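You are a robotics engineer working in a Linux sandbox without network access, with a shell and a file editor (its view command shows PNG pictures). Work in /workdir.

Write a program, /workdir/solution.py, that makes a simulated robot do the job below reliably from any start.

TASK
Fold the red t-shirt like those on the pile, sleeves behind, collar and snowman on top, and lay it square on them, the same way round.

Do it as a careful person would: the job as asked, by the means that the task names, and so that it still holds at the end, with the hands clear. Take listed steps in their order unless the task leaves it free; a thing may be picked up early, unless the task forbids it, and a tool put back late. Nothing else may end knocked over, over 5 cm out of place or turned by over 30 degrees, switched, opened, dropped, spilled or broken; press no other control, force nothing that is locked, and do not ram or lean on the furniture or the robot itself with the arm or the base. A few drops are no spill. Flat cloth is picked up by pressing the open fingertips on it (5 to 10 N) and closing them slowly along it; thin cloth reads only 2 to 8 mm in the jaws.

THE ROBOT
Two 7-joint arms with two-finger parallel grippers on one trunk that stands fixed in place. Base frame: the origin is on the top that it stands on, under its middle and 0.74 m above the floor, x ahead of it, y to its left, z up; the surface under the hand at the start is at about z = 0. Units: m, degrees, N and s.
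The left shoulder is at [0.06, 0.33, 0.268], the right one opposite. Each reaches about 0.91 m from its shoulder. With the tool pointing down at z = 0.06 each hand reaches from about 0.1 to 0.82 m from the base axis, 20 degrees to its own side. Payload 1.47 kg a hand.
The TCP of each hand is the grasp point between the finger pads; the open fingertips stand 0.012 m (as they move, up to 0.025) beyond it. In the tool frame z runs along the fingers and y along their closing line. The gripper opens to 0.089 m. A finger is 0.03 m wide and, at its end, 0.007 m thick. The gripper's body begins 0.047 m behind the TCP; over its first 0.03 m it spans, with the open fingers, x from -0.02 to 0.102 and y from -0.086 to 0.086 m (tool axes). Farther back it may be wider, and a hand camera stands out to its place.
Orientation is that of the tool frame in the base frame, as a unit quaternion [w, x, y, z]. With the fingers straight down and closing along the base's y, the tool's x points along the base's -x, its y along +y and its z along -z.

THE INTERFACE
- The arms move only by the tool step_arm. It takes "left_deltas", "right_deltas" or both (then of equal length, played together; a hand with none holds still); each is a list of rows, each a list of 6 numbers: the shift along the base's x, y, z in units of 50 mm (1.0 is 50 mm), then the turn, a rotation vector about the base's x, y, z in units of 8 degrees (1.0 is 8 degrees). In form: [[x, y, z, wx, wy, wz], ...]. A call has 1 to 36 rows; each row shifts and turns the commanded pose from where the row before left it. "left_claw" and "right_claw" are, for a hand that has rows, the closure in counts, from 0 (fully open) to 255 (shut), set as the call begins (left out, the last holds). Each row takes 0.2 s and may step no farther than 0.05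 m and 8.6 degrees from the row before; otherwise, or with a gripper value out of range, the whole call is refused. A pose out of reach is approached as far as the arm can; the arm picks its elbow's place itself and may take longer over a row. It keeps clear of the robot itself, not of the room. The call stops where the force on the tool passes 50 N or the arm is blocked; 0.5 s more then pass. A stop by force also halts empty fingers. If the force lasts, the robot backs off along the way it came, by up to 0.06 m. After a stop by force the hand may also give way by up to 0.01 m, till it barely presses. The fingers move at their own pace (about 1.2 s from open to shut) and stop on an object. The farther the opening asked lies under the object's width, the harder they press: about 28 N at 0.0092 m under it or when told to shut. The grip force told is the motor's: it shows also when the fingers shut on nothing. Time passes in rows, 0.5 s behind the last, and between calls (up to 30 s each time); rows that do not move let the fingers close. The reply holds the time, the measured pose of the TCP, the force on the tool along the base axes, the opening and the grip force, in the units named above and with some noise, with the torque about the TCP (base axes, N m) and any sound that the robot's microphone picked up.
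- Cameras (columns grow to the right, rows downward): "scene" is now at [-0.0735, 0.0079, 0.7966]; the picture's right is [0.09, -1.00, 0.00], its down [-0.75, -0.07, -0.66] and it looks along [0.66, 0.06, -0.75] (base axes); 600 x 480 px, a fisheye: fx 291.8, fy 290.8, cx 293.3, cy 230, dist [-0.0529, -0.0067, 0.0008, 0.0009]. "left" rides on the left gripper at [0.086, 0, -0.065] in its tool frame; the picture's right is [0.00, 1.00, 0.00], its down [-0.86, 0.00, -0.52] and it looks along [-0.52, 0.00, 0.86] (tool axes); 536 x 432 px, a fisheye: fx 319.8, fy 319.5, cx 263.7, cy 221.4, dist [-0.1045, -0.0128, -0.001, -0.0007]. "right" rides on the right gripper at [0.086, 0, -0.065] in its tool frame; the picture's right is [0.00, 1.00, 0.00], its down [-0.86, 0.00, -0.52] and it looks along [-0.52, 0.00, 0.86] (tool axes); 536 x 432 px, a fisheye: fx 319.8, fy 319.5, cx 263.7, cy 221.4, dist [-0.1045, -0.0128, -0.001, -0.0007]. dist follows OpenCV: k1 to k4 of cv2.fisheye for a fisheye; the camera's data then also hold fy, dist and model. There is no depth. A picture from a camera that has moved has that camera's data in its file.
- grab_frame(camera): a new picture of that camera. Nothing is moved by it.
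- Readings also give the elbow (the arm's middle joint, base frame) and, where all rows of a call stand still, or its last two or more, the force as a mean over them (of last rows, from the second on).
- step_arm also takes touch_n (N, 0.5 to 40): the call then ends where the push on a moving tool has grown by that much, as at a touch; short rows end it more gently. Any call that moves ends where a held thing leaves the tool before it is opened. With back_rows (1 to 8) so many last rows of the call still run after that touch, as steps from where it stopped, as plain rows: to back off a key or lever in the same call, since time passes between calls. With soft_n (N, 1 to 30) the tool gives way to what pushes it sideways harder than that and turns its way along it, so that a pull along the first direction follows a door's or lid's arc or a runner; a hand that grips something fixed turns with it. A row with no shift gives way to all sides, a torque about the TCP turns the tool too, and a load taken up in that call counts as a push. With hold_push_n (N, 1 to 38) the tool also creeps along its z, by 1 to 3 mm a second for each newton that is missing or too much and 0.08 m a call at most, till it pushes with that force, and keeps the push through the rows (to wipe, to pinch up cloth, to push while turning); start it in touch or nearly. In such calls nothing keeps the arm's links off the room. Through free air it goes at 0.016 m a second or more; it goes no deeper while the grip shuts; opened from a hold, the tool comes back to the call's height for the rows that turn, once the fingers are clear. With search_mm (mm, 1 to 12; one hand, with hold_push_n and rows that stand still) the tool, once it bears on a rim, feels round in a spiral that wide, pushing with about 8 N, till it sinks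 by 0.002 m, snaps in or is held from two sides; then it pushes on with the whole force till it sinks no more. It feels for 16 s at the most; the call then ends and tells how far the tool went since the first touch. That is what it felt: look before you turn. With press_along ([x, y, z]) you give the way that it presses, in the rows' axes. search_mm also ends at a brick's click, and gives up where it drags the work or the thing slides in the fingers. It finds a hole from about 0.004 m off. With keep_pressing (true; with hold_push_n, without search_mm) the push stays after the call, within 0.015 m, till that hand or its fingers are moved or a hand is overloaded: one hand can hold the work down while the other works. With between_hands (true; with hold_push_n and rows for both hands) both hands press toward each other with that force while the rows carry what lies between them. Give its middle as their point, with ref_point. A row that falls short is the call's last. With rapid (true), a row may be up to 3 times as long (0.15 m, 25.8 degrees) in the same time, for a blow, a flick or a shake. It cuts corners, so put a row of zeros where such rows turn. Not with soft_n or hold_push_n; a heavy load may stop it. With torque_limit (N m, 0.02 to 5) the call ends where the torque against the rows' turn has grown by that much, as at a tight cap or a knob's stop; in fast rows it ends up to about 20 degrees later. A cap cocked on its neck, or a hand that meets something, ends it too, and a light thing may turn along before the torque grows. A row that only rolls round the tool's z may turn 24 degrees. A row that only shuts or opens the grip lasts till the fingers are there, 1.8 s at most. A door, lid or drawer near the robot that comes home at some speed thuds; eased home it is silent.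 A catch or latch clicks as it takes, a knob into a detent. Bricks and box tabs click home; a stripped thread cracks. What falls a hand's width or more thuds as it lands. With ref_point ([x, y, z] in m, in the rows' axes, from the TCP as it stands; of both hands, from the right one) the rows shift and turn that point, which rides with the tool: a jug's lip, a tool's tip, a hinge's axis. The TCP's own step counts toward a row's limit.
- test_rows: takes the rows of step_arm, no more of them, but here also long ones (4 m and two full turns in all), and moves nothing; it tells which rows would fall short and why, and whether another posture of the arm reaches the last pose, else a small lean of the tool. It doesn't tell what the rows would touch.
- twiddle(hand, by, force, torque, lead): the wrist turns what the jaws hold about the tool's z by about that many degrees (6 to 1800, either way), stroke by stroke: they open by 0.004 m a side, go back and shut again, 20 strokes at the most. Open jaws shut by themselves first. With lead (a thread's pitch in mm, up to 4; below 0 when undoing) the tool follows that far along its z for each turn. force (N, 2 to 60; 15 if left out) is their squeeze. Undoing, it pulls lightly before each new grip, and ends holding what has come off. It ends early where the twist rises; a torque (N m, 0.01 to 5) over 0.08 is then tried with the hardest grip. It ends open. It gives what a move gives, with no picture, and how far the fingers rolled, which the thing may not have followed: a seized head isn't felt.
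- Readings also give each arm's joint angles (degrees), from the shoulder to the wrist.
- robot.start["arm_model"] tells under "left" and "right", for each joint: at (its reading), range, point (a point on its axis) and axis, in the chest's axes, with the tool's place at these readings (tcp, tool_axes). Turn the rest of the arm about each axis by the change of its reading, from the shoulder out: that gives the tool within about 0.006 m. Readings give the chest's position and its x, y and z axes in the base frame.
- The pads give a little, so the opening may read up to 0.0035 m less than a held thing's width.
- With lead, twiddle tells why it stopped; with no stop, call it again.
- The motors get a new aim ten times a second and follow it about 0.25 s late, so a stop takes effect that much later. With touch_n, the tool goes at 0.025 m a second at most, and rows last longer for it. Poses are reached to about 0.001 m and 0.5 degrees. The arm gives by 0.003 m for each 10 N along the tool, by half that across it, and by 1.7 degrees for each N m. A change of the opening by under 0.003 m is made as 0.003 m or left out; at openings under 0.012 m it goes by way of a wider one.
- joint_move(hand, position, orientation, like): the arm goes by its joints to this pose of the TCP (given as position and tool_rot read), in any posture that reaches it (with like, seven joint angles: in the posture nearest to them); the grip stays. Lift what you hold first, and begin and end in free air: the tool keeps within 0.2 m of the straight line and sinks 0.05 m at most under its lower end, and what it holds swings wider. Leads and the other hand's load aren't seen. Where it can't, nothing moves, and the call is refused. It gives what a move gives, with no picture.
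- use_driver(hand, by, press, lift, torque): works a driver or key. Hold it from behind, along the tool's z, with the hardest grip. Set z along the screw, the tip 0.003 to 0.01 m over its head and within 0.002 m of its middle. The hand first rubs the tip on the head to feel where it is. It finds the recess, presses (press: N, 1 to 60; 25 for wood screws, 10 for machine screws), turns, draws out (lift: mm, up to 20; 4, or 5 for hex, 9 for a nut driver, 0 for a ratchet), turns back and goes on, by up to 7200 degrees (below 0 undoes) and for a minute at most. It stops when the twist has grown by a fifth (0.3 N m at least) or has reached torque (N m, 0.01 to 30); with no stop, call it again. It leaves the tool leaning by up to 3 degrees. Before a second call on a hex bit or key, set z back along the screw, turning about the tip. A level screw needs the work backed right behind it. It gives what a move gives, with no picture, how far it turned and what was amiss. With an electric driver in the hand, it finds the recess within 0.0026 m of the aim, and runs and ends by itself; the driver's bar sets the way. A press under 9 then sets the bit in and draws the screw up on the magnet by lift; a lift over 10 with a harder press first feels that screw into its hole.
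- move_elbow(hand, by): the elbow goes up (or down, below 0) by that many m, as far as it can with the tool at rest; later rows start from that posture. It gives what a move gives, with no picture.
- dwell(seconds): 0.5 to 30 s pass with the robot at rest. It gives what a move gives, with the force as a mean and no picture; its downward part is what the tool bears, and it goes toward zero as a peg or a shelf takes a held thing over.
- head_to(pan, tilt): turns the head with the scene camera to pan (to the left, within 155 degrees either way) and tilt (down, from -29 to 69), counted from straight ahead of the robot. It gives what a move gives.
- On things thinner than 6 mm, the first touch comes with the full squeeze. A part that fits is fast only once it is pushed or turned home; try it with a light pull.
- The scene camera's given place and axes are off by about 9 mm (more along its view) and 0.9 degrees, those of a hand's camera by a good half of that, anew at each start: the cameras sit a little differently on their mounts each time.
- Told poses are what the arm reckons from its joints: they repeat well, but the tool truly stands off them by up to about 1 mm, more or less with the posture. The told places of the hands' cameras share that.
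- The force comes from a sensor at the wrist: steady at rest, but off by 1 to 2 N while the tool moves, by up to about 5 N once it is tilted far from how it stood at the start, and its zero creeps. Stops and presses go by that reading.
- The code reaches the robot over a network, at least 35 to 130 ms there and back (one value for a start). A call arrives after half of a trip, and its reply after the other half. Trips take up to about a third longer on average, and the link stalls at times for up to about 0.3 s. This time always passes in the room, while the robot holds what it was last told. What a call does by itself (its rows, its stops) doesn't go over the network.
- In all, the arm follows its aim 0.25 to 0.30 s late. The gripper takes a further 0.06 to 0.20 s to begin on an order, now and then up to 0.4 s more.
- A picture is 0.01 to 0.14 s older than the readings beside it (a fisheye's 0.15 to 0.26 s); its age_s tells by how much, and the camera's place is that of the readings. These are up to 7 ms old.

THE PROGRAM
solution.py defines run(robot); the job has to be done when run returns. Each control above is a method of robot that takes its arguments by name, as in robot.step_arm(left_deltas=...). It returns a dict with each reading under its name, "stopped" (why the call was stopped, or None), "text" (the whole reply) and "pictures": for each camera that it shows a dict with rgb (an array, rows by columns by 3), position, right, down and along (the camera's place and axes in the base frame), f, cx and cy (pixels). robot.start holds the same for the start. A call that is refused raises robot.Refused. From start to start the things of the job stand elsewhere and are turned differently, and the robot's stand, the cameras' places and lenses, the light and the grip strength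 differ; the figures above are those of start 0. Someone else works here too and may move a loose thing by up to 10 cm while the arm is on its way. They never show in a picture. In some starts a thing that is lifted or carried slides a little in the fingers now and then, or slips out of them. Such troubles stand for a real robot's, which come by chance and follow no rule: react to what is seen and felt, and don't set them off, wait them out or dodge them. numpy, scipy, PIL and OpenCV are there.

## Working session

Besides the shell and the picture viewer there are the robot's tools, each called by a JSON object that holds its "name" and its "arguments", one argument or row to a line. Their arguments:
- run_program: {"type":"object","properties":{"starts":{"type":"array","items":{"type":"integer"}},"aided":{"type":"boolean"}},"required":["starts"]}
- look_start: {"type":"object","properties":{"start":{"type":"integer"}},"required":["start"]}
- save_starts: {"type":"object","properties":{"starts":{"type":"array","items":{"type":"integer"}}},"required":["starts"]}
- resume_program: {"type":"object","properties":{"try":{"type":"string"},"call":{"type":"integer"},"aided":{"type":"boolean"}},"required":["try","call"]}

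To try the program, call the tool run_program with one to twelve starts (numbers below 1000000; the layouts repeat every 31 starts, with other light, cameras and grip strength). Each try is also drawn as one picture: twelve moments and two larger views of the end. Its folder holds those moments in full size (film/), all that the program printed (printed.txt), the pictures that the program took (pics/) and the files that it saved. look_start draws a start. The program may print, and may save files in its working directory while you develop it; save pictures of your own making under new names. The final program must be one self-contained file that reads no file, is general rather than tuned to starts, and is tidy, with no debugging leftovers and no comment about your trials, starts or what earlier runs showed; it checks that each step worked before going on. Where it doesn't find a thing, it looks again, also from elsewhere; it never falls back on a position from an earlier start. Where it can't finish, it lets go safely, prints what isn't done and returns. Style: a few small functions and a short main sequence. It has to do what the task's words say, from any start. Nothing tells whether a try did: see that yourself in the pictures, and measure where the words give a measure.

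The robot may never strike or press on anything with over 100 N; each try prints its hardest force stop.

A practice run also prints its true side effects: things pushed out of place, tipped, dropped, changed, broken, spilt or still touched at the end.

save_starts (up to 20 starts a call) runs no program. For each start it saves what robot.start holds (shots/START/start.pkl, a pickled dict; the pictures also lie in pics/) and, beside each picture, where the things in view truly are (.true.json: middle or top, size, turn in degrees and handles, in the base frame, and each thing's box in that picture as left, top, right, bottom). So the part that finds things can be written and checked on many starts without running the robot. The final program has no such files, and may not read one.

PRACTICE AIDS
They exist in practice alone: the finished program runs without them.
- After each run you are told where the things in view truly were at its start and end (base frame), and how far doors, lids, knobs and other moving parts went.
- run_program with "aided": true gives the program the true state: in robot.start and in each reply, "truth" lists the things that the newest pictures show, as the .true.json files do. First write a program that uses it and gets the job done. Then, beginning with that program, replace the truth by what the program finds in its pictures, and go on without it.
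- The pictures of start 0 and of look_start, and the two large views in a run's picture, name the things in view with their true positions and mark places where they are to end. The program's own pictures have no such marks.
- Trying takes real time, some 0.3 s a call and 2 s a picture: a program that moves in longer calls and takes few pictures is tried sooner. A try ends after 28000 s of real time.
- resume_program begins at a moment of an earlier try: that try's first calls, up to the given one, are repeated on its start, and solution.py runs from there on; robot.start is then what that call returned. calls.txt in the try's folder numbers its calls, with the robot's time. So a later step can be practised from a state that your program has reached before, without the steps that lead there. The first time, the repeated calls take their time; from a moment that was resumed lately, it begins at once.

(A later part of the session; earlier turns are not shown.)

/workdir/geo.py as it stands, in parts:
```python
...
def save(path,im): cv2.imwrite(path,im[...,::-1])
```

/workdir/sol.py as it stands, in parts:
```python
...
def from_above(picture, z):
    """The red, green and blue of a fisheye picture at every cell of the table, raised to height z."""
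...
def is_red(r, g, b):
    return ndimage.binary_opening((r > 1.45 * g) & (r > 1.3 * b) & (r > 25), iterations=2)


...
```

{"name": "run_program", "arguments": {
  "starts": [1024,1025,1027,1028,1030,1032,1033,1035,1036]
}}

```text
start 1024: the program ran to its end; ended at 200 s after 132 calls; force stops 0; side effects: none; picture: runs/069_start1024/film.png
truly, at the start (base frame, m): red t-shirt middle [0.255, 0.02, 0.002], its own corners (two of the hem, then the upper outer ends) [[0.473, -0.113, 0.002], [0.446, 0.187, 0.003], [0.134, 0.24, 0.003], [0.174, -0.219, 0.003]], the middle of its top edge [0.076, 0.004, 0.002], 100% lying open; folded red t-shirt middle [0.25, 0.424, 0.051], turned 70.0 degrees; folded red t-shirt middle [0.256, 0.431, 0.03], turned 71.0 degrees; folded red t-shirt middle [0.25, 0.427, 0.01], turned 68.0 degrees; yarn peg middle [0.253, -0.47, 0.065], turned 90.0 degrees; yarn peg middle [0.197, -0.47, 0.065], turned 90.0 degrees
truly, at the end (base frame, m): red t-shirt middle [0.255, 0.02, 0.002], its own corners (two of the hem, then the upper outer ends) [[0.473, -0.113, 0.002], [0.446, 0.187, 0.003], [0.134, 0.24, 0.003], [0.174, -0.219, 0.003]], the middle of its top edge [0.076, 0.004, 0.002], 100% lying open; yarn peg middle [0.253, -0.47, 0.065], turned 90.0 degrees; yarn peg middle [0.197, -0.47, 0.065], turned 90.0 degrees; yarn peg middle [0.253, -0.525, 0.065], turned 90.0 degrees; yarn peg middle [0.197, -0.525, 0.065], turned 90.0 degrees; peg block middle [0.225, -0.54, 0.015], turned 90.0 degrees; swift arm middle [0.37, -0.58, 0.008], turned 90.0 degrees
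Trouble: the shirt has been moved
Trouble: the shirt has been moved
Trouble: the shirt has been moved
Trouble: the shirt has been moved
Trouble: the shirt has been moved
Trouble: the shirt has been moved
Not done: the shirt does not lie folded on the pile.

start 1025: the program ran to its end; ended at 148 s after 84 calls; force stops 0; side effects: none; picture: runs/069_start1025/film.png
truly, at the start (base frame, m): red t-shirt middle [0.255, -0.03, 0.002], its own corners (two of the hem, then the upper outer ends) [[0.473, -0.163, 0.002], [0.446, 0.137, 0.003], [0.134, 0.19, 0.003], [0.174, -0.269, 0.003]], the middle of its top edge [0.076, -0.046, 0.002], 100% lying open; folded red t-shirt middle [0.281, 0.327, 0.051], turned 79.0 degrees; folded red t-shirt middle [0.284, 0.334, 0.03], turned 80.0 degrees; folded red t-shirt middle [0.278, 0.329, 0.01], turned 78.0 degrees; yarn peg middle [0.253, -0.52, 0.065], turned 90.0 degrees
truly, at the end (base frame, m): red t-shirt middle [0.293, 0.328, 0.073], its own corners (two of the hem, then the upper outer ends) [[0.195, 0.335, 0.069], [0.208, 0.375, 0.073], [0.265, 0.283, 0.071], [0.275, 0.391, 0.075]], the middle of its top edge [0.195, 0.34, 0.071], 26% lying open; folded red t-shirt middle [0.281, 0.327, 0.051], turned 79.0 degrees; yarn peg middle [0.253, -0.52, 0.065], turned 90.0 degrees; folded red t-shirt middle [0.284, 0.334, 0.03], turned 80.0 degrees; yarn peg middle [0.197, -0.52, 0.065], turned 90.0 degrees; folded red t-shirt middle [0.278, 0.329, 0.01], turned 78.0 degrees; yarn peg middle [0.253, -0.575, 0.065], turned 90.0 degrees; yarn peg middle [0.197, -0.575, 0.065], turned 90.0 degrees; peg block middle [0.225, -0.59, 0.015], turned 90.0 degrees; swift arm middle [0.37,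 -0.63, 0.008], turned 90.0 degrees
Done: the shirt lies folded on the pile.

start 1027: the program ran to its end; ended at 131 s after 72 calls; force stops 0; side effects: none; picture: runs/069_start1027/film.png
truly, at the start (base frame, m): red t-shirt middle [0.255, -0.03, 0.002], its own corners (two of the hem, then the upper outer ends) [[0.473, -0.163, 0.002], [0.446, 0.137, 0.003], [0.134, 0.19, 0.003], [0.174, -0.269, 0.003]], the middle of its top edge [0.076, -0.046, 0.002], 100% lying open; folded red t-shirt middle [0.309, 0.38, 0.051], turned 96.0 degrees; folded red t-shirt middle [0.309, 0.384, 0.03], turned 97.0 degrees; folded red t-shirt middle [0.304, 0.377, 0.01], turned 94.0 degrees; yarn peg middle [0.253, -0.52, 0.065], turned 90.0 degrees
truly, at the end (base frame, m): red t-shirt middle [0.322, 0.383, 0.074], its own corners (two of the hem, then the upper outer ends) [[0.225, 0.353, 0.074], [0.222, 0.396, 0.074], [0.313, 0.327, 0.07], [0.287, 0.435, 0.08]], the middle of its top edge [0.23, 0.363, 0.079], 25% lying open; folded red t-shirt middle [0.309, 0.38, 0.051], turned 96.0 degrees; yarn peg middle [0.253, -0.52, 0.065], turned 90.0 degrees; folded red t-shirt middle [0.309, 0.384, 0.03], turned 97.0 degrees; yarn peg middle [0.197, -0.52, 0.065], turned 90.0 degrees; folded red t-shirt middle [0.304, 0.377, 0.01], turned 94.0 degrees; yarn peg middle [0.253, -0.575, 0.065], turned 90.0 degrees; yarn peg middle [0.197, -0.575, 0.065], turned 90.0 degrees; peg block middle [0.225, -0.59, 0.015], turned 90.0 degrees; swift arm middle [0.37, -0.63, 0.008], turned 90.0 degrees
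Done: the shirt lies folded on the pile.

start 1028: the program ran to its end; ended at 147 s after 84 calls; force stops 0; side effects: none; picture: runs/069_start1028/film.png
truly, at the start (base frame, m): red t-shirt middle [0.255, -0.03, 0.002], its own corners (two of the hem, then the upper outer ends) [[0.473, -0.163, 0.002], [0.446, 0.137, 0.003], [0.134, 0.19, 0.003], [0.174, -0.269, 0.003]], the middle of its top edge [0.076, -0.046, 0.002], 100% lying open; folded red t-shirt middle [0.314, 0.307, 0.051], turned 64.0 degrees; folded red t-shirt middle [0.322, 0.313, 0.03], turned 65.0 degrees; folded red t-shirt middle [0.315, 0.31, 0.01], turned 62.0 degrees; yarn peg middle [0.253, -0.52, 0.065], turned 90.0 degrees; yarn peg middle [0.197, -0.52, 0.065], turned 90.0 degrees; yarn peg middle [0.253, -0.575, 0.065], turned 90.0 degrees
truly, at the end (base frame, m): red t-shirt middle [0.327, 0.302, 0.074], its own corners (two of the hem, then the upper outer ends) [[0.241, 0.327, 0.073], [0.25, 0.372, 0.07], [0.29, 0.256, 0.072], [0.317, 0.367, 0.076]], the middle of its top edge [0.237, 0.335, 0.076], 25% lying open; folded red t-shirt middle [0.314, 0.307, 0.051], turned 64.0 degrees; yarn peg middle [0.253, -0.52, 0.065], turned 90.0 degrees; folded red t-shirt middle [0.322, 0.313, 0.03], turned 65.0 degrees; yarn peg middle [0.197, -0.52, 0.065], turned 90.0 degrees; folded red t-shirt middle [0.315, 0.31, 0.01], turned 62.0 degrees; yarn peg middle [0.253, -0.575, 0.065], turned 90.0 degrees; yarn peg middle [0.197, -0.575, 0.065], turned 90.0 degrees; peg block middle [0.225, -0.59, 0.015], turned 90.0 degrees; swift arm middle [0.37, -0.63, 0.008], turned 90.0 degrees
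Done: the shirt lies folded on the pile.

start 1030: the program ran to its end; ended at 144 s after 84 calls; force stops 0; side effects: none; picture: runs/069_start1030/film.png
truly, at the start (base frame, m): red t-shirt middle [0.255, -0.03, 0.002], its own corners (two of the hem, then the upper outer ends) [[0.473, -0.163, 0.002], [0.446, 0.137, 0.003], [0.134, 0.19, 0.003], [0.174, -0.269, 0.003]], the middle of its top edge [0.076, -0.046, 0.002], 100% lying open; folded red t-shirt middle [0.322, 0.289, 0.051], turned 83.0 degrees; folded red t-shirt middle [0.325, 0.296, 0.03], turned 84.0 degrees; folded red t-shirt middle [0.319, 0.29, 0.01], turned 81.0 degrees; yarn peg middle [0.253, -0.52, 0.065], turned 90.0 degrees
truly, at the end (base frame, m): red t-shirt middle [0.333, 0.293, 0.074], its own corners (two of the hem, then the upper outer ends) [[0.235, 0.268, 0.068], [0.244, 0.334, 0.07], [0.286, 0.292, 0.066], [0.315, 0.354, 0.075]], the middle of its top edge [0.237, 0.298, 0.067], 27% lying open; folded red t-shirt middle [0.322, 0.289, 0.051], turned 83.0 degrees; yarn peg middle [0.253, -0.52, 0.065], turned 90.0 degrees; folded red t-shirt middle [0.325, 0.296, 0.03], turned 84.0 degrees; yarn peg middle [0.197, -0.52, 0.065], turned 90.0 degrees; folded red t-shirt middle [0.319, 0.29, 0.01], turned 81.0 degrees; yarn peg middle [0.253, -0.575, 0.065], turned 90.0 degrees; yarn peg middle [0.197, -0.575, 0.065], turned 90.0 degrees; peg block middle [0.225, -0.59, 0.015], turned 90.0 degrees; swift arm middle [0.37, -0.63, 0.008], turned 90.0 degrees
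Done: the shirt lies folded on the pile.

start 1032: the program ran to its end; ended at 130 s after 72 calls; force stops 0; side effects: none; picture: runs/069_start1032/film.png
truly, at the start (base frame, m): red t-shirt middle [0.255, -0.03, 0.002], its own corners (two of the hem, then the upper outer ends) [[0.473, -0.163, 0.002], [0.446, 0.137, 0.003], [0.134, 0.19, 0.003], [0.174, -0.269, 0.003]], the middle of its top edge [0.076, -0.046, 0.002], 100% lying open; folded red t-shirt middle [0.318, 0.307, 0.051], turned 115.0 degrees; folded red t-shirt middle [0.317, 0.313, 0.03], turned 116.0 degrees; folded red t-shirt middle [0.314, 0.304, 0.01], turned 113.0 degrees; yarn peg middle [0.253, -0.52, 0.065], turned 90.0 degrees; yarn peg middle [0.197, -0.52, 0.065], turned 90.0 degrees; yarn peg middle [0.253, -0.575, 0.065], turned 90.0 degrees
truly, at the end (base frame, m): red t-shirt middle [0.333, 0.314, 0.074], its own corners (two of the hem, then the upper outer ends) [[0.265, 0.244, 0.068], [0.236, 0.282, 0.069], [0.352, 0.26, 0.07], [0.277, 0.357, 0.083]], the middle of its top edge [0.246, 0.27, 0.069], 26% lying open; folded red t-shirt middle [0.318, 0.307, 0.051], turned 115.0 degrees; yarn peg middle [0.253, -0.52, 0.065], turned 90.0 degrees; folded red t-shirt middle [0.317, 0.313, 0.03], turned 116.0 degrees; yarn peg middle [0.197, -0.52, 0.065], turned 90.0 degrees; folded red t-shirt middle [0.314, 0.304, 0.01], turned 113.0 degrees; yarn peg middle [0.253, -0.575, 0.065], turned 90.0 degrees; yarn peg middle [0.197, -0.575, 0.065], turned 90.0 degrees; peg block middle [0.225, -0.59, 0.015], turned 90.0 degrees; swift arm middle [0.37, -0.63, 0.008], turned 90.0 degrees
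Done: the shirt lies folded on the pile.

start 1033: the program ran to its end; ended at 125 s after 72 calls; force stops 0; side effects: none; picture: runs/069_start1033/film.png
truly, at the start (base frame, m): red t-shirt middle [0.255, -0.03, 0.002], its own corners (two of the hem, then the upper outer ends) [[0.473, -0.163, 0.002], [0.446, 0.137, 0.003], [0.134, 0.19, 0.003], [0.174, -0.269, 0.003]], the middle of its top edge [0.076, -0.046, 0.002], 100% lying open; folded red t-shirt middle [0.337, 0.364, 0.051], turned 66.0 degrees; folded red t-shirt middle [0.344, 0.37, 0.03], turned 67.0 degrees; folded red t-shirt middle [0.337, 0.367, 0.01], turned 64.0 degrees; yarn peg middle [0.253, -0.52, 0.065], turned 90.0 degrees; yarn peg middle [0.197, -0.52, 0.065], turned 90.0 degrees
truly, at the end (base frame, m): red t-shirt middle [0.348, 0.358, 0.073], its own corners (two of the hem, then the upper outer ends) [[0.252, 0.372, 0.068], [0.276, 0.431, 0.068], [0.298, 0.372, 0.067], [0.333, 0.417, 0.076]], the middle of its top edge [0.257, 0.388, 0.069], 28% lying open; folded red t-shirt middle [0.337, 0.364, 0.051], turned 66.0 degrees; yarn peg middle [0.253, -0.52, 0.065], turned 90.0 degrees; folded red t-shirt middle [0.344, 0.37, 0.03], turned 67.0 degrees; yarn peg middle [0.197, -0.52, 0.065], turned 90.0 degrees; folded red t-shirt middle [0.337, 0.367, 0.01], turned 64.0 degrees; yarn peg middle [0.253, -0.575, 0.065], turned 90.0 degrees; yarn peg middle [0.197, -0.575, 0.065], turned 90.0 degrees; peg block middle [0.225, -0.59, 0.015], turned 90.0 degrees; swift arm middle [0.37, -0.63, 0.008], turned 90.0 degrees
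Done: the shirt lies folded on the pile.

start 1035: the program ran to its end; ended at 122 s after 72 calls; force stops 0; side effects: none; picture: runs/069_start1035/film.png
truly, at the start (base frame, m): red t-shirt middle [0.255, -0.03, 0.002], its own corners (two of the hem, then the upper outer ends) [[0.473, -0.163, 0.002], [0.446, 0.137, 0.003], [0.134, 0.19, 0.003], [0.174, -0.269, 0.003]], the middle of its top edge [0.076, -0.046, 0.002], 100% lying open; folded red t-shirt middle [0.369, 0.286, 0.051], turned 94.0 degrees; folded red t-shirt middle [0.369, 0.289, 0.03], turned 95.0 degrees; folded red t-shirt middle [0.364, 0.285, 0.01], turned 93.0 degrees; yarn peg middle [0.253, -0.52, 0.065], turned 90.0 degrees; yarn peg middle [0.197, -0.52, 0.065], turned 90.0 degrees; yarn peg middle [0.253, -0.575, 0.065], turned 90.0 degrees
truly, at the end (base frame, m): red t-shirt middle [0.379, 0.29, 0.072], its own corners (two of the hem, then the upper outer ends) [[0.282, 0.26, 0.069], [0.285, 0.303, 0.071], [0.337, 0.266, 0.069], [0.33, 0.34, 0.075]], the middle of its top edge [0.282, 0.286, 0.072], 27% lying open; folded red t-shirt middle [0.369, 0.286, 0.051], turned 94.0 degrees; yarn peg middle [0.253, -0.52, 0.065], turned 90.0 degrees; folded red t-shirt middle [0.369, 0.289, 0.03], turned 95.0 degrees; yarn peg middle [0.197, -0.52, 0.065], turned 90.0 degrees; folded red t-shirt middle [0.364, 0.285, 0.01], turned 93.0 degrees; yarn peg middle [0.253, -0.575, 0.065], turned 90.0 degrees; yarn peg middle [0.197, -0.575, 0.065], turned 90.0 degrees; peg block middle [0.225, -0.59, 0.015], turned 90.0 degrees; swift arm middle [0.37, -0.63, 0.008], turned 90.0 degrees
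Done: the shirt lies folded on the pile.

start 1036: the program ran to its end; ended at 124 s after 72 calls; force stops 0; side effects: none; picture: runs/069_start1036/film.png
truly, at the start (base frame, m): red t-shirt middle [0.255, -0.03, 0.002], its own corners (two of the hem, then the upper outer ends) [[0.473, -0.163, 0.002], [0.446, 0.137, 0.003], [0.134, 0.19, 0.003], [0.174, -0.269, 0.003]], the middle of its top edge [0.076, -0.046, 0.002], 100% lying open; folded red t-shirt middle [0.322, 0.348, 0.051], turned 96.0 degrees; folded red t-shirt middle [0.322, 0.351, 0.03], turned 97.0 degrees; folded red t-shirt middle [0.317, 0.345, 0.01], turned 94.0 degrees; yarn peg middle [0.253, -0.52, 0.065], turned 90.0 degrees; yarn peg middle [0.197, -0.52, 0.065], turned 90.0 degrees; yarn peg middle [0.253, -0.575, 0.065], turned 90.0 degrees; yarn peg middle [0.197, -0.575, 0.065], turned 90.0 degrees
truly, at the end (base frame, m): red t-shirt middle [0.334, 0.349, 0.075], its own corners (two of the hem, then the upper outer ends) [[0.243, 0.301, 0.064], [0.238, 0.378, 0.07], [0.317, 0.303, 0.07], [0.292, 0.405, 0.082]], the middle of its top edge [0.235, 0.329, 0.066], 26% lying open; folded red t-shirt middle [0.322, 0.348, 0.051], turned 96.0 degrees; yarn peg middle [0.253, -0.52, 0.065], turned 90.0 degrees; folded red t-shirt middle [0.322, 0.351, 0.03], turned 97.0 degrees; yarn peg middle [0.197, -0.52, 0.065], turned 90.0 degrees; folded red t-shirt middle [0.317, 0.345, 0.01], turned 94.0 degrees; yarn peg middle [0.253, -0.575, 0.065], turned 90.0 degrees; yarn peg middle [0.197, -0.575, 0.065], turned 90.0 degrees; peg block middle [0.225, -0.59, 0.015], turned 90.0 degrees; swift arm middle [0.37, -0.63, 0.008], turned 90.0 degrees
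Done: the shirt lies folded on the pile.
```

{"name": "run_program", "arguments": {
  "starts": [1038,1039,1041,1042,1044,1045,1047,1048,1050,1052]
}}

```text
start 1038: the program ran to its end; ended at 151 s after 84 calls; force stops 0; side effects: none; picture: runs/070_start1038/film.png
truly, at the start (base frame, m): red t-shirt middle [0.255, -0.03, 0.002], its own corners (two of the hem, then the upper outer ends) [[0.473, -0.163, 0.002], [0.446, 0.137, 0.003], [0.134, 0.19, 0.003], [0.174, -0.269, 0.003]], the middle of its top edge [0.076, -0.046, 0.002], 100% lying open; folded red t-shirt middle [0.285, 0.386, 0.051], turned 98.0 degrees; yarn peg middle [0.253, -0.52, 0.065], turned 90.0 degrees; folded red t-shirt middle [0.285, 0.39, 0.03], turned 99.0 degrees; yarn peg middle [0.197, -0.52, 0.065], turned 90.0 degrees; folded red t-shirt middle [0.28, 0.383, 0.01], turned 97.0 degrees; yarn peg middle [0.253, -0.575, 0.065], turned 90.0 degrees
truly, at the end (base frame, m): red t-shirt middle [0.299, 0.39, 0.074], its own corners (two of the hem, then the upper outer ends) [[0.214, 0.357, 0.066], [0.201, 0.403, 0.07], [0.292, 0.341, 0.071], [0.253, 0.44, 0.076]], the middle of its top edge [0.205, 0.365, 0.07], 26% lying open; folded red t-shirt middle [0.285, 0.386, 0.051], turned 98.0 degrees; yarn peg middle [0.253, -0.52, 0.065], turned 90.0 degrees; folded red t-shirt middle [0.285, 0.39, 0.03], turned 99.0 degrees; yarn peg middle [0.197, -0.52, 0.065], turned 90.0 degrees; folded red t-shirt middle [0.28, 0.383, 0.01], turned 97.0 degrees; yarn peg middle [0.253, -0.575, 0.065], turned 90.0 degrees; yarn peg middle [0.197, -0.575, 0.065], turned 90.0 degrees; peg block middle [0.225, -0.59, 0.015], turned 90.0 degrees; swift arm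 middle [0.37, -0.63, 0.008], turned 90.0 degrees
Done: the shirt lies folded on the pile.

start 1039: the program ran to its end; ended at 147 s after 84 calls; force stops 0; side effects: none; picture: runs/070_start1039/film.png
truly, at the start (base frame, m): red t-shirt middle [0.255, -0.03, 0.002], its own corners (two of the hem, then the upper outer ends) [[0.473, -0.163, 0.002], [0.446, 0.137, 0.003], [0.134, 0.19, 0.003], [0.174, -0.269, 0.003]], the middle of its top edge [0.076, -0.046, 0.002], 100% lying open; folded red t-shirt middle [0.276, 0.336, 0.051], turned 121.0 degrees; folded red t-shirt middle [0.275, 0.346, 0.03], turned 122.0 degrees; folded red t-shirt middle [0.274, 0.337, 0.01], turned 120.0 degrees; yarn peg middle [0.253, -0.52, 0.065], turned 90.0 degrees
truly, at the end (base frame, m): red t-shirt middle [0.287, 0.345, 0.075], its own corners (two of the hem, then the upper outer ends) [[0.224, 0.284, 0.066], [0.168, 0.345, 0.072], [0.304, 0.291, 0.072], [0.229, 0.37, 0.081]], the middle of its top edge [0.208, 0.285, 0.074], 26% lying open; folded red t-shirt middle [0.276, 0.336, 0.051], turned 121.0 degrees; yarn peg middle [0.253, -0.52, 0.065], turned 90.0 degrees; folded red t-shirt middle [0.275, 0.346, 0.03], turned 122.0 degrees; yarn peg middle [0.197, -0.52, 0.065], turned 90.0 degrees; folded red t-shirt middle [0.274, 0.337, 0.01], turned 120.0 degrees; yarn peg middle [0.253, -0.575, 0.065], turned 90.0 degrees; yarn peg middle [0.197, -0.575, 0.065], turned 90.0 degrees; peg block middle [0.225, -0.59, 0.015], turned 90.0 degrees; swift arm middle [0.37, -0.63, 0.008], turned 90.0 degrees
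Done: the shirt lies folded on the pile.

start 1041: the program ran to its end; ended at 130 s after 72 calls; force stops 0; side effects: none; picture: runs/070_start1041/film.png
truly, at the start (base frame, m): red t-shirt middle [0.255, -0.03, 0.002], its own corners (two of the hem, then the upper outer ends) [[0.473, -0.163, 0.002], [0.446, 0.137, 0.003], [0.134, 0.19, 0.003], [0.174, -0.269, 0.003]], the middle of its top edge [0.076, -0.046, 0.002], 100% lying open; folded red t-shirt middle [0.348, 0.279, 0.051], turned 80.0 degrees; folded red t-shirt middle [0.351, 0.286, 0.03], turned 81.0 degrees; folded red t-shirt middle [0.345, 0.281, 0.01], turned 78.0 degrees; yarn peg middle [0.253, -0.52, 0.065], turned 90.0 degrees; yarn peg middle [0.197, -0.52, 0.065], turned 90.0 degrees; yarn peg middle [0.253, -0.575, 0.065], turned 90.0 degrees; yarn peg middle [0.197, -0.575, 0.065], turned 90.0 degrees
truly, at the end (base frame, m): red t-shirt middle [0.36, 0.279, 0.074], its own corners (two of the hem, then the upper outer ends) [[0.263, 0.274, 0.07], [0.266, 0.315, 0.071], [0.333, 0.232, 0.07], [0.338, 0.342, 0.082]], the middle of its top edge [0.265, 0.297, 0.073], 25% lying open; folded red t-shirt middle [0.348, 0.279, 0.051], turned 80.0 degrees; yarn peg middle [0.253, -0.52, 0.065], turned 90.0 degrees; folded red t-shirt middle [0.351, 0.286, 0.03], turned 81.0 degrees; yarn peg middle [0.197, -0.52, 0.065], turned 90.0 degrees; folded red t-shirt middle [0.345, 0.281, 0.01], turned 78.0 degrees; yarn peg middle [0.253, -0.575, 0.065], turned 90.0 degrees; yarn peg middle [0.197, -0.575, 0.065], turned 90.0 degrees; peg block middle [0.225, -0.59, 0.015], turned 90.0 degrees; swift arm middle [0.37, -0.63, 0.008], turned 90.0 degrees
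Done: the shirt lies folded on the pile.

start 1042: the program ran to its end; ended at 136 s after 72 calls; force stops 0; side effects: none; picture: runs/070_start1042/film.png
truly, at the start (base frame, m): red t-shirt middle [0.255, -0.03, 0.002], its own corners (two of the hem, then the upper outer ends) [[0.473, -0.163, 0.002], [0.446, 0.137, 0.003], [0.134, 0.19, 0.003], [0.174, -0.269, 0.003]], the middle of its top edge [0.076, -0.046, 0.002], 100% lying open; folded red t-shirt middle [0.343, 0.379, 0.051], turned 87.0 degrees; folded red t-shirt middle [0.343, 0.386, 0.03], turned 88.0 degrees; folded red t-shirt middle [0.338, 0.38, 0.01], turned 86.0 degrees; yarn peg middle [0.253, -0.52, 0.065], turned 90.0 degrees
truly, at the end (base frame, m): red t-shirt middle [0.36, 0.381, 0.074], its own corners (two of the hem, then the upper outer ends) [[0.264, 0.36, 0.069], [0.262, 0.433, 0.071], [0.341, 0.334, 0.071], [0.33, 0.435, 0.082]], the middle of its top edge [0.264, 0.377, 0.069], 25% lying open; folded red t-shirt middle [0.343, 0.379, 0.051], turned 87.0 degrees; yarn peg middle [0.253, -0.52, 0.065], turned 90.0 degrees; folded red t-shirt middle [0.343, 0.386, 0.03], turned 88.0 degrees; yarn peg middle [0.197, -0.52, 0.065], turned 90.0 degrees; folded red t-shirt middle [0.338, 0.38, 0.01], turned 86.0 degrees; yarn peg middle [0.253, -0.575, 0.065], turned 90.0 degrees; yarn peg middle [0.197, -0.575, 0.065], turned 90.0 degrees; peg block middle [0.225, -0.59, 0.015], turned 90.0 degrees; swift arm middle [0.37, -0.63, 0.008], turned 90.0 degrees
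Done: the shirt lies folded on the pile.

start 1044: the program ran to its end; ended at 125 s after 72 calls; force stops 0; side effects: none; picture: runs/070_start1044/film.png
truly, at the start (base frame, m): red t-shirt middle [0.255, -0.03, 0.002], its own corners (two of the hem, then the upper outer ends) [[0.473, -0.163, 0.002], [0.446, 0.137, 0.003], [0.134, 0.19, 0.003], [0.174, -0.269, 0.003]], the middle of its top edge [0.076, -0.046, 0.002], 100% lying open; folded red t-shirt middle [0.336, 0.277, 0.051], turned 91.0 degrees; folded red t-shirt middle [0.336, 0.282, 0.03], turned 92.0 degrees; folded red t-shirt middle [0.33, 0.277, 0.01], turned 90.0 degrees; yarn peg middle [0.253, -0.52, 0.065], turned 90.0 degrees; yarn peg middle [0.253, -0.575, 0.065], turned 90.0 degrees; yarn peg middle [0.197, -0.52, 0.065], turned 90.0 degrees; swift arm middle [0.37, -0.63, 0.008], turned 90.0 degrees; yarn peg middle [0.197, -0.575, 0.065], turned 90.0 degrees; peg block middle [0.225, -0.59, 0.015], turned 90.0 degrees
truly, at the end (base frame, m): red t-shirt middle [0.348, 0.277, 0.073], its own corners (two of the hem, then the upper outer ends) [[0.244, 0.236, 0.063], [0.254, 0.306, 0.07], [0.327, 0.229, 0.071], [0.318, 0.336, 0.074]], the middle of its top edge [0.253, 0.27, 0.069], 26% lying open; folded red t-shirt middle [0.336, 0.277, 0.051], turned 91.0 degrees; yarn peg middle [0.253, -0.52, 0.065], turned 90.0 degrees; folded red t-shirt middle [0.336, 0.282, 0.03], turned 92.0 degrees; yarn peg middle [0.197, -0.52, 0.065], turned 90.0 degrees; folded red t-shirt middle [0.33, 0.277, 0.01], turned 90.0 degrees; yarn peg middle [0.253, -0.575, 0.065], turned 90.0 degrees; yarn peg middle [0.197, -0.575, 0.065], turned 90.0 degrees; peg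 block middle [0.225, -0.59, 0.015], turned 90.0 degrees; swift arm middle [0.37, -0.63, 0.008], turned 90.0 degrees
Done: the shirt lies folded on the pile.

start 1045: the program ran to its end; ended at 135 s after 72 calls; force stops 0; side effects: none; picture: runs/070_start1045/film.png
truly, at the start (base frame, m): red t-shirt middle [0.255, -0.03, 0.002], its own corners (two of the hem, then the upper outer ends) [[0.473, -0.163, 0.002], [0.446, 0.137, 0.003], [0.134, 0.19, 0.003], [0.174, -0.269, 0.003]], the middle of its top edge [0.076, -0.046, 0.002], 100% lying open; folded red t-shirt middle [0.322, 0.366, 0.051], turned 90.0 degrees; folded red t-shirt middle [0.322, 0.372, 0.03], turned 92.0 degrees; folded red t-shirt middle [0.317, 0.366, 0.01], turned 89.0 degrees; yarn peg middle [0.253, -0.52, 0.065], turned 90.0 degrees; yarn peg middle [0.197, -0.52, 0.065], turned 90.0 degrees
truly, at the end (base frame, m): red t-shirt middle [0.334, 0.369, 0.074], its own corners (two of the hem, then the upper outer ends) [[0.238, 0.341, 0.07], [0.24, 0.395, 0.069], [0.299, 0.339, 0.07], [0.3, 0.425, 0.077]], the middle of its top edge [0.237, 0.36, 0.071], 27% lying open; folded red t-shirt middle [0.322, 0.366, 0.051], turned 90.0 degrees; yarn peg middle [0.253, -0.52, 0.065], turned 90.0 degrees; folded red t-shirt middle [0.322, 0.372, 0.03], turned 92.0 degrees; yarn peg middle [0.197, -0.52, 0.065], turned 90.0 degrees; folded red t-shirt middle [0.317, 0.366, 0.01], turned 89.0 degrees; yarn peg middle [0.253, -0.575, 0.065], turned 90.0 degrees; yarn peg middle [0.197, -0.575, 0.065], turned 90.0 degrees; peg block middle [0.225, -0.59, 0.015], turned 90.0 degrees; swift arm middle [0.37, -0.63, 0.008], turned 90.0 degrees
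Done: the shirt lies folded on the pile.

start 1047: the program ran to its end; ended at 149 s after 84 calls; force stops 0; side effects: none; picture: runs/070_start1047/film.png
truly, at the start (base frame, m): red t-shirt middle [0.255, -0.03, 0.002], its own corners (two of the hem, then the upper outer ends) [[0.473, -0.163, 0.002], [0.446, 0.137, 0.003], [0.134, 0.19, 0.003], [0.174, -0.269, 0.003]], the middle of its top edge [0.076, -0.046, 0.002], 100% lying open; yarn peg middle [0.253, -0.52, 0.065], turned 90.0 degrees; folded red t-shirt middle [0.272, 0.386, 0.051], turned 115.0 degrees; folded red t-shirt middle [0.272, 0.392, 0.03], turned 116.0 degrees; yarn peg middle [0.197, -0.52, 0.065], turned 90.0 degrees; folded red t-shirt middle [0.269, 0.383, 0.01], turned 114.0 degrees
truly, at the end (base frame, m): red t-shirt middle [0.288, 0.398, 0.075], its own corners (two of the hem, then the upper outer ends) [[0.217, 0.344, 0.068], [0.177, 0.391, 0.069], [0.294, 0.338, 0.071], [0.232, 0.427, 0.079]], the middle of its top edge [0.204, 0.354, 0.072], 25% lying open; folded red t-shirt middle [0.273, 0.386, 0.051], turned 115.0 degrees; yarn peg middle [0.253, -0.52, 0.065], turned 90.0 degrees; folded red t-shirt middle [0.272, 0.392, 0.03], turned 116.0 degrees; yarn peg middle [0.197, -0.52, 0.065], turned 90.0 degrees; folded red t-shirt middle [0.269, 0.383, 0.01], turned 114.0 degrees; yarn peg middle [0.253, -0.575, 0.065], turned 90.0 degrees; yarn peg middle [0.197, -0.575, 0.065], turned 90.0 degrees; peg block middle [0.225, -0.59, 0.015], turned 90.0 degrees; swift arm middle [0.37, -0.63, 0.008], turned 90.0 degrees
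Done: the shirt lies folded on the pile.

start 1048: the program ran to its end; ended at 148 s after 84 calls; force stops 0; side effects: none; picture: runs/070_start1048/film.png
truly, at the start (base frame, m): red t-shirt middle [0.255, -0.03, 0.002], its own corners (two of the hem, then the upper outer ends) [[0.473, -0.163, 0.002], [0.446, 0.137, 0.003], [0.134, 0.19, 0.003], [0.174, -0.269, 0.003]], the middle of its top edge [0.076, -0.046, 0.002], 100% lying open; folded red t-shirt middle [0.269, 0.375, 0.051], turned 92.0 degrees; yarn peg middle [0.253, -0.52, 0.065], turned 90.0 degrees; folded red t-shirt middle [0.269, 0.38, 0.03], turned 93.0 degrees; folded red t-shirt middle [0.263, 0.375, 0.01], turned 91.0 degrees; yarn peg middle [0.197, -0.52, 0.065], turned 90.0 degrees; yarn peg middle [0.253, -0.575, 0.065], turned 90.0 degrees
truly, at the end (base frame, m): red t-shirt middle [0.281, 0.378, 0.074], its own corners (two of the hem, then the upper outer ends) [[0.19, 0.359, 0.068], [0.187, 0.403, 0.068], [0.252, 0.33, 0.075], [0.246, 0.435, 0.088]], the middle of its top edge [0.182, 0.369, 0.073], 26% lying open; folded red t-shirt middle [0.269, 0.375, 0.051], turned 92.0 degrees; yarn peg middle [0.253, -0.52, 0.065], turned 90.0 degrees; folded red t-shirt middle [0.269, 0.38, 0.03], turned 93.0 degrees; yarn peg middle [0.197, -0.52, 0.065], turned 90.0 degrees; folded red t-shirt middle [0.263, 0.375, 0.01], turned 91.0 degrees; yarn peg middle [0.253, -0.575, 0.065], turned 90.0 degrees; yarn peg middle [0.197, -0.575, 0.065], turned 90.0 degrees; peg block middle [0.225, -0.59, 0.015], turned 90.0 degrees; swift arm middle [0.37, -0.63, 0.008], turned 90.0 degrees
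Done: the shirt lies folded on the pile.

start 1050: the program ran to its end; ended at 127 s after 72 calls; force stops 0; side effects: none; picture: runs/070_start1050/film.png
truly, at the start (base frame, m): red t-shirt middle [0.255, -0.03, 0.002], its own corners (two of the hem, then the upper outer ends) [[0.473, -0.163, 0.002], [0.446, 0.137, 0.003], [0.134, 0.19, 0.003], [0.174, -0.269, 0.003]], the middle of its top edge [0.076, -0.046, 0.002], 100% lying open; folded red t-shirt middle [0.33, 0.325, 0.051], turned 94.0 degrees; folded red t-shirt middle [0.33, 0.329, 0.03], turned 95.0 degrees; folded red t-shirt middle [0.325, 0.324, 0.01], turned 93.0 degrees; yarn peg middle [0.253, -0.52, 0.065], turned 90.0 degrees; yarn peg middle [0.197, -0.52, 0.065], turned 90.0 degrees; yarn peg middle [0.253, -0.575, 0.065], turned 90.0 degrees; yarn peg middle [0.197, -0.575, 0.065], turned 90.0 degrees
truly, at the end (base frame, m): red t-shirt middle [0.34, 0.329, 0.076], its own corners (two of the hem, then the upper outer ends) [[0.255, 0.307, 0.071], [0.251, 0.342, 0.072], [0.297, 0.306, 0.078], [0.291, 0.371, 0.085]], the middle of its top edge [0.242, 0.309, 0.076], 28% lying open; folded red t-shirt middle [0.33, 0.325, 0.051], turned 94.0 degrees; yarn peg middle [0.253, -0.52, 0.065], turned 90.0 degrees; folded red t-shirt middle [0.33, 0.329, 0.03], turned 95.0 degrees; yarn peg middle [0.197, -0.52, 0.065], turned 90.0 degrees; folded red t-shirt middle [0.325, 0.324, 0.01], turned 93.0 degrees; yarn peg middle [0.253, -0.575, 0.065], turned 90.0 degrees; yarn peg middle [0.197, -0.575, 0.065], turned 90.0 degrees; peg block middle [0.225, -0.59, 0.015], turned 90.0 degrees; swift arm middle [0.37, -0.63, 0.008], turned 90.0 degrees
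Done: the shirt lies folded on the pile.

start 1052: the program ran to its end; ended at 133 s after 72 calls; force stops 0; side effects: none; picture: runs/070_start1052/film.png
truly, at the start (base frame, m): red t-shirt middle [0.255, -0.03, 0.002], its own corners (two of the hem, then the upper outer ends) [[0.473, -0.163, 0.002], [0.446, 0.137, 0.003], [0.134, 0.19, 0.003], [0.174, -0.269, 0.003]], the middle of its top edge [0.076, -0.046, 0.002], 100% lying open; folded red t-shirt middle [0.327, 0.375, 0.051], turned 99.0 degrees; folded red t-shirt middle [0.327, 0.379, 0.03], turned 101.0 degrees; folded red t-shirt middle [0.323, 0.372, 0.01], turned 98.0 degrees; yarn peg middle [0.253, -0.52, 0.065], turned 90.0 degrees; yarn peg middle [0.197, -0.52, 0.065], turned 90.0 degrees; yarn peg middle [0.253, -0.575, 0.065], turned 90.0 degrees
truly, at the end (base frame, m): red t-shirt middle [0.341, 0.379, 0.074], its own corners (two of the hem, then the upper outer ends) [[0.25, 0.351, 0.07], [0.237, 0.401, 0.07], [0.336, 0.327, 0.071], [0.302, 0.429, 0.08]], the middle of its top edge [0.249, 0.357, 0.072], 25% lying open; folded red t-shirt middle [0.327, 0.375, 0.051], turned 99.0 degrees; yarn peg middle [0.253, -0.52, 0.065], turned 90.0 degrees; folded red t-shirt middle [0.327, 0.379, 0.03], turned 101.0 degrees; yarn peg middle [0.197, -0.52, 0.065], turned 90.0 degrees; folded red t-shirt middle [0.323, 0.372, 0.01], turned 98.0 degrees; yarn peg middle [0.253, -0.575, 0.065], turned 90.0 degrees; yarn peg middle [0.197, -0.575, 0.065], turned 90.0 degrees; peg block middle [0.225, -0.59, 0.015], turned 90.0 degrees; swift arm middle [0.37, -0.63, 0.008], turned 90.0 degrees
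Done: the shirt lies folded on the pile.
```

```bash
cd /workdir && python3 ev2.py 069 070 && python3 ev3.py 069 >/dev/null && cp tmp/e3.png tmp/e3a.png && python3 ev3.py 070 >/dev/null && cp tmp/e3.png tmp/e3b.png
```

```text
        left right fold collar dW dL stick fill motif yaw rough
runs/069_start1024 failed
069_1025 -2 -1 7 9 -3 16 3 91 -9 -3 2.8
069_1027 -3 1 9 8 -2 17 4 88 -5 0 4.7
069_1028 2 6 4 7 8 11 7 87 -1 1 5.1
069_1030 8 1 2 8 9 10 9 87 -10 -1 3.5
069_1032 1 14 8 6 15 14 18 85 6 0 4.4
069_1033 10 8 6 3 18 9 12 86 -15 -2 3.6
069_1035 12 3 9 13 15 22 13 84 -11 -4 3.4
069_1036 -4 12 1 11 8 12 14 86 -6 -2 4.0
069 mean 3.0 5.5 5.8 8.1 8.5 13.9 10.0 87.0 -6.2 -1.2 3.9 | sd 5.8 5.1 2.9 2.8 7.2 4.0 4.8 1.8 6.3 1.7 0.7 | stick>15: 1 >12: 3 max edge 14
070_1038 -2 8 8 6 6 14 9 88 0 0 2.9
070_1039 2 1 2 8 3 10 5 91 -5 1 3.3
070_1041 -1 1 6 7 0 13 7 88 -1 -3 3.2
070_1042 1 2 4 1 3 5 4 91 -6 -1 3.6
070_1044 -3 6 4 7 3 11 10 87 -4 -4 3.6
070_1045 4 2 6 6 6 12 5 88 -7 -1 3.0
070_1047 0 2 6 -1 2 5 9 89 4 2 3.4
070_1048 1 -3 6 8 -2 14 3 89 -9 -3 5.2
070_1050 2 6 8 12 8 20 5 88 -6 0 3.0
070_1052 -1 1 5 2 0 7 3 90 -6 -1 4.8
070 mean 0.3 2.6 5.5 5.6 2.9 11.1 6.0 88.9 -4.1 -0.9 3.6 | sd 2.0 3.0 1.7 3.7 2.9 4.4 2.4 1.3 3.6 1.7 0.7 | stick>15: 0 >12: 0 max edge 12Traceback (most recent call last):
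  File "/workdir/ev3.py", line 20, in <module>
    o=one(d,0.06); ims+=[o[0][0],o[1][0]]
  File "/workdir/ev3.py", line 11, in one
    _,b0,_,_=view(first,c,al,0.05); im,b1,s1,r=view(last,c,al,z)
             ~~~~^^^^^^^^^^^^^^^^^
  File "/workdir/ev2.py", line 11, in view
    red=sol.is_red(r,g,b); lab=ndimage.label(red)[0]; body=ndimage.binary_fill_holes(lab==1+np.bincount(lab[100:200,100:200].ravel())[1:].argmax())
                                                                                            ~~~~~~~~~~~~~~~~~~~~~~~~~~~~~~~~~~~~~~~~~~~~~~~~~~~~^^
ValueError: attempt to get argmax of an empty sequence
```

View /workdir/tmp/e3a.png

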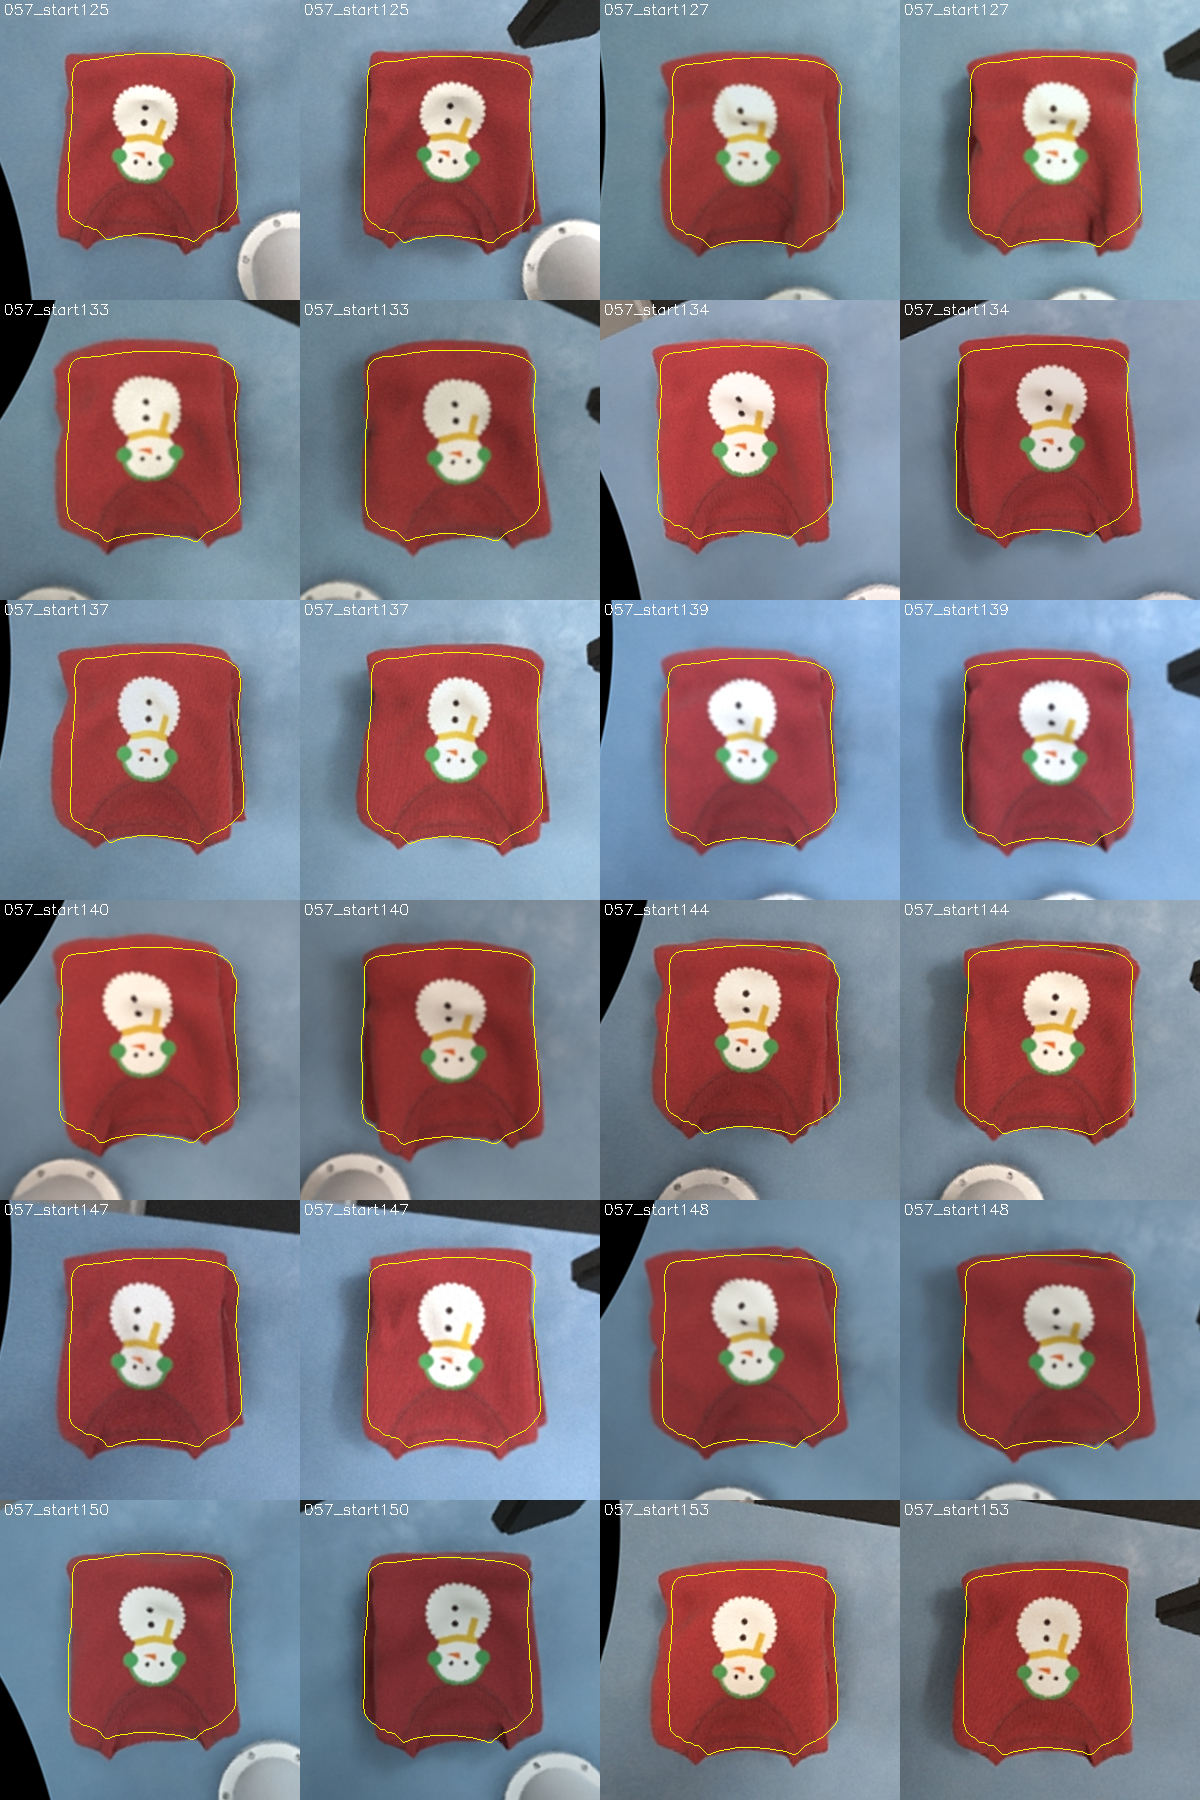

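View /workdir/tmp/e3b.png

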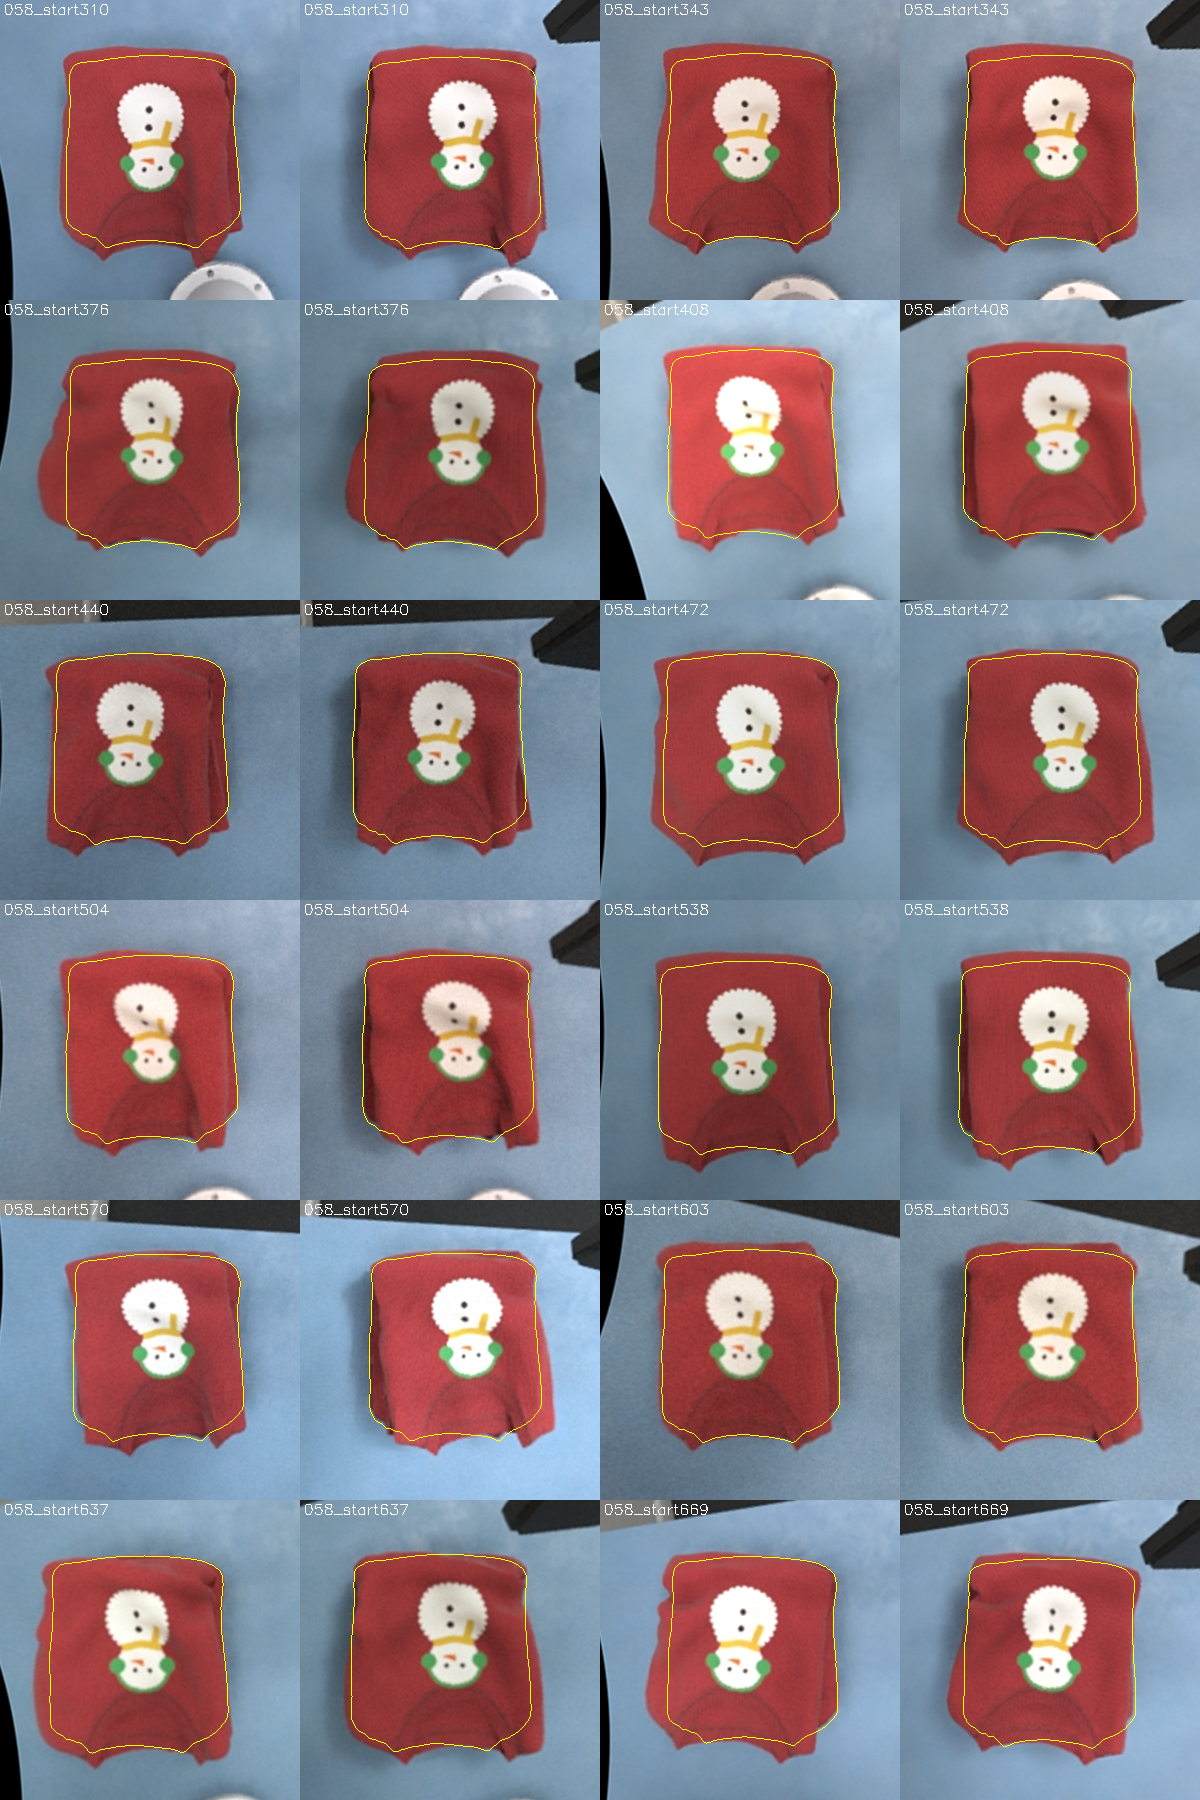

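```bash
cd /workdir && cat > hm2.py <<'E'
import glob,sys,numpy as np,sol,geo,cv2
from scipy import ndimage
d='runs/069_start1024'; fs=sorted(glob.glob(d+'/pics/*scene.png'))[1:3]; print(fs)
def load(f):
    p=geo.load(f)
    for k in ('position','right','down','along','dist'): p[k]=np.array(p[k])
    return p
a,b_=load(fs[0]),load(fs[1]); before=sol.from_above(a,0.003); now=sol.from_above(b_,0.003); r,g,b=now
cloth=sol.is_red(*before); tab=np.median(before[:,~cloth&(np.linalg.norm(sol.TABLE-sol.BED,axis=-1)<0.25)],axis=1)
bared=ndimage.binary_opening(cloth&(b*tab[0]>0.87*tab[2]*r)&(b>0.4*tab[2]),iterations=2)
print('table',tab,'area',bared.sum(),'bared colour',np.median(now[:,bared],axis=1))
im=now.transpose(1,2,0).astype(np.uint8).copy(); im[bared]=(0,255,0)
geo.save('tmp/s.png',np.hstack([before.transpose(1,2,0).astype(np.uint8)[::-1,::-1][:,100:850],im[::-1,::-1][:,100:850]]))
E
python3 hm2.py
```

```text
['runs/069_start1024/pics/007_scene.png', 'runs/069_start1024/pics/034_scene.png']
table [169.9142  180.65895 186.40143] area 8599 bared colour [254.96083 254.88814 254.05516]
```

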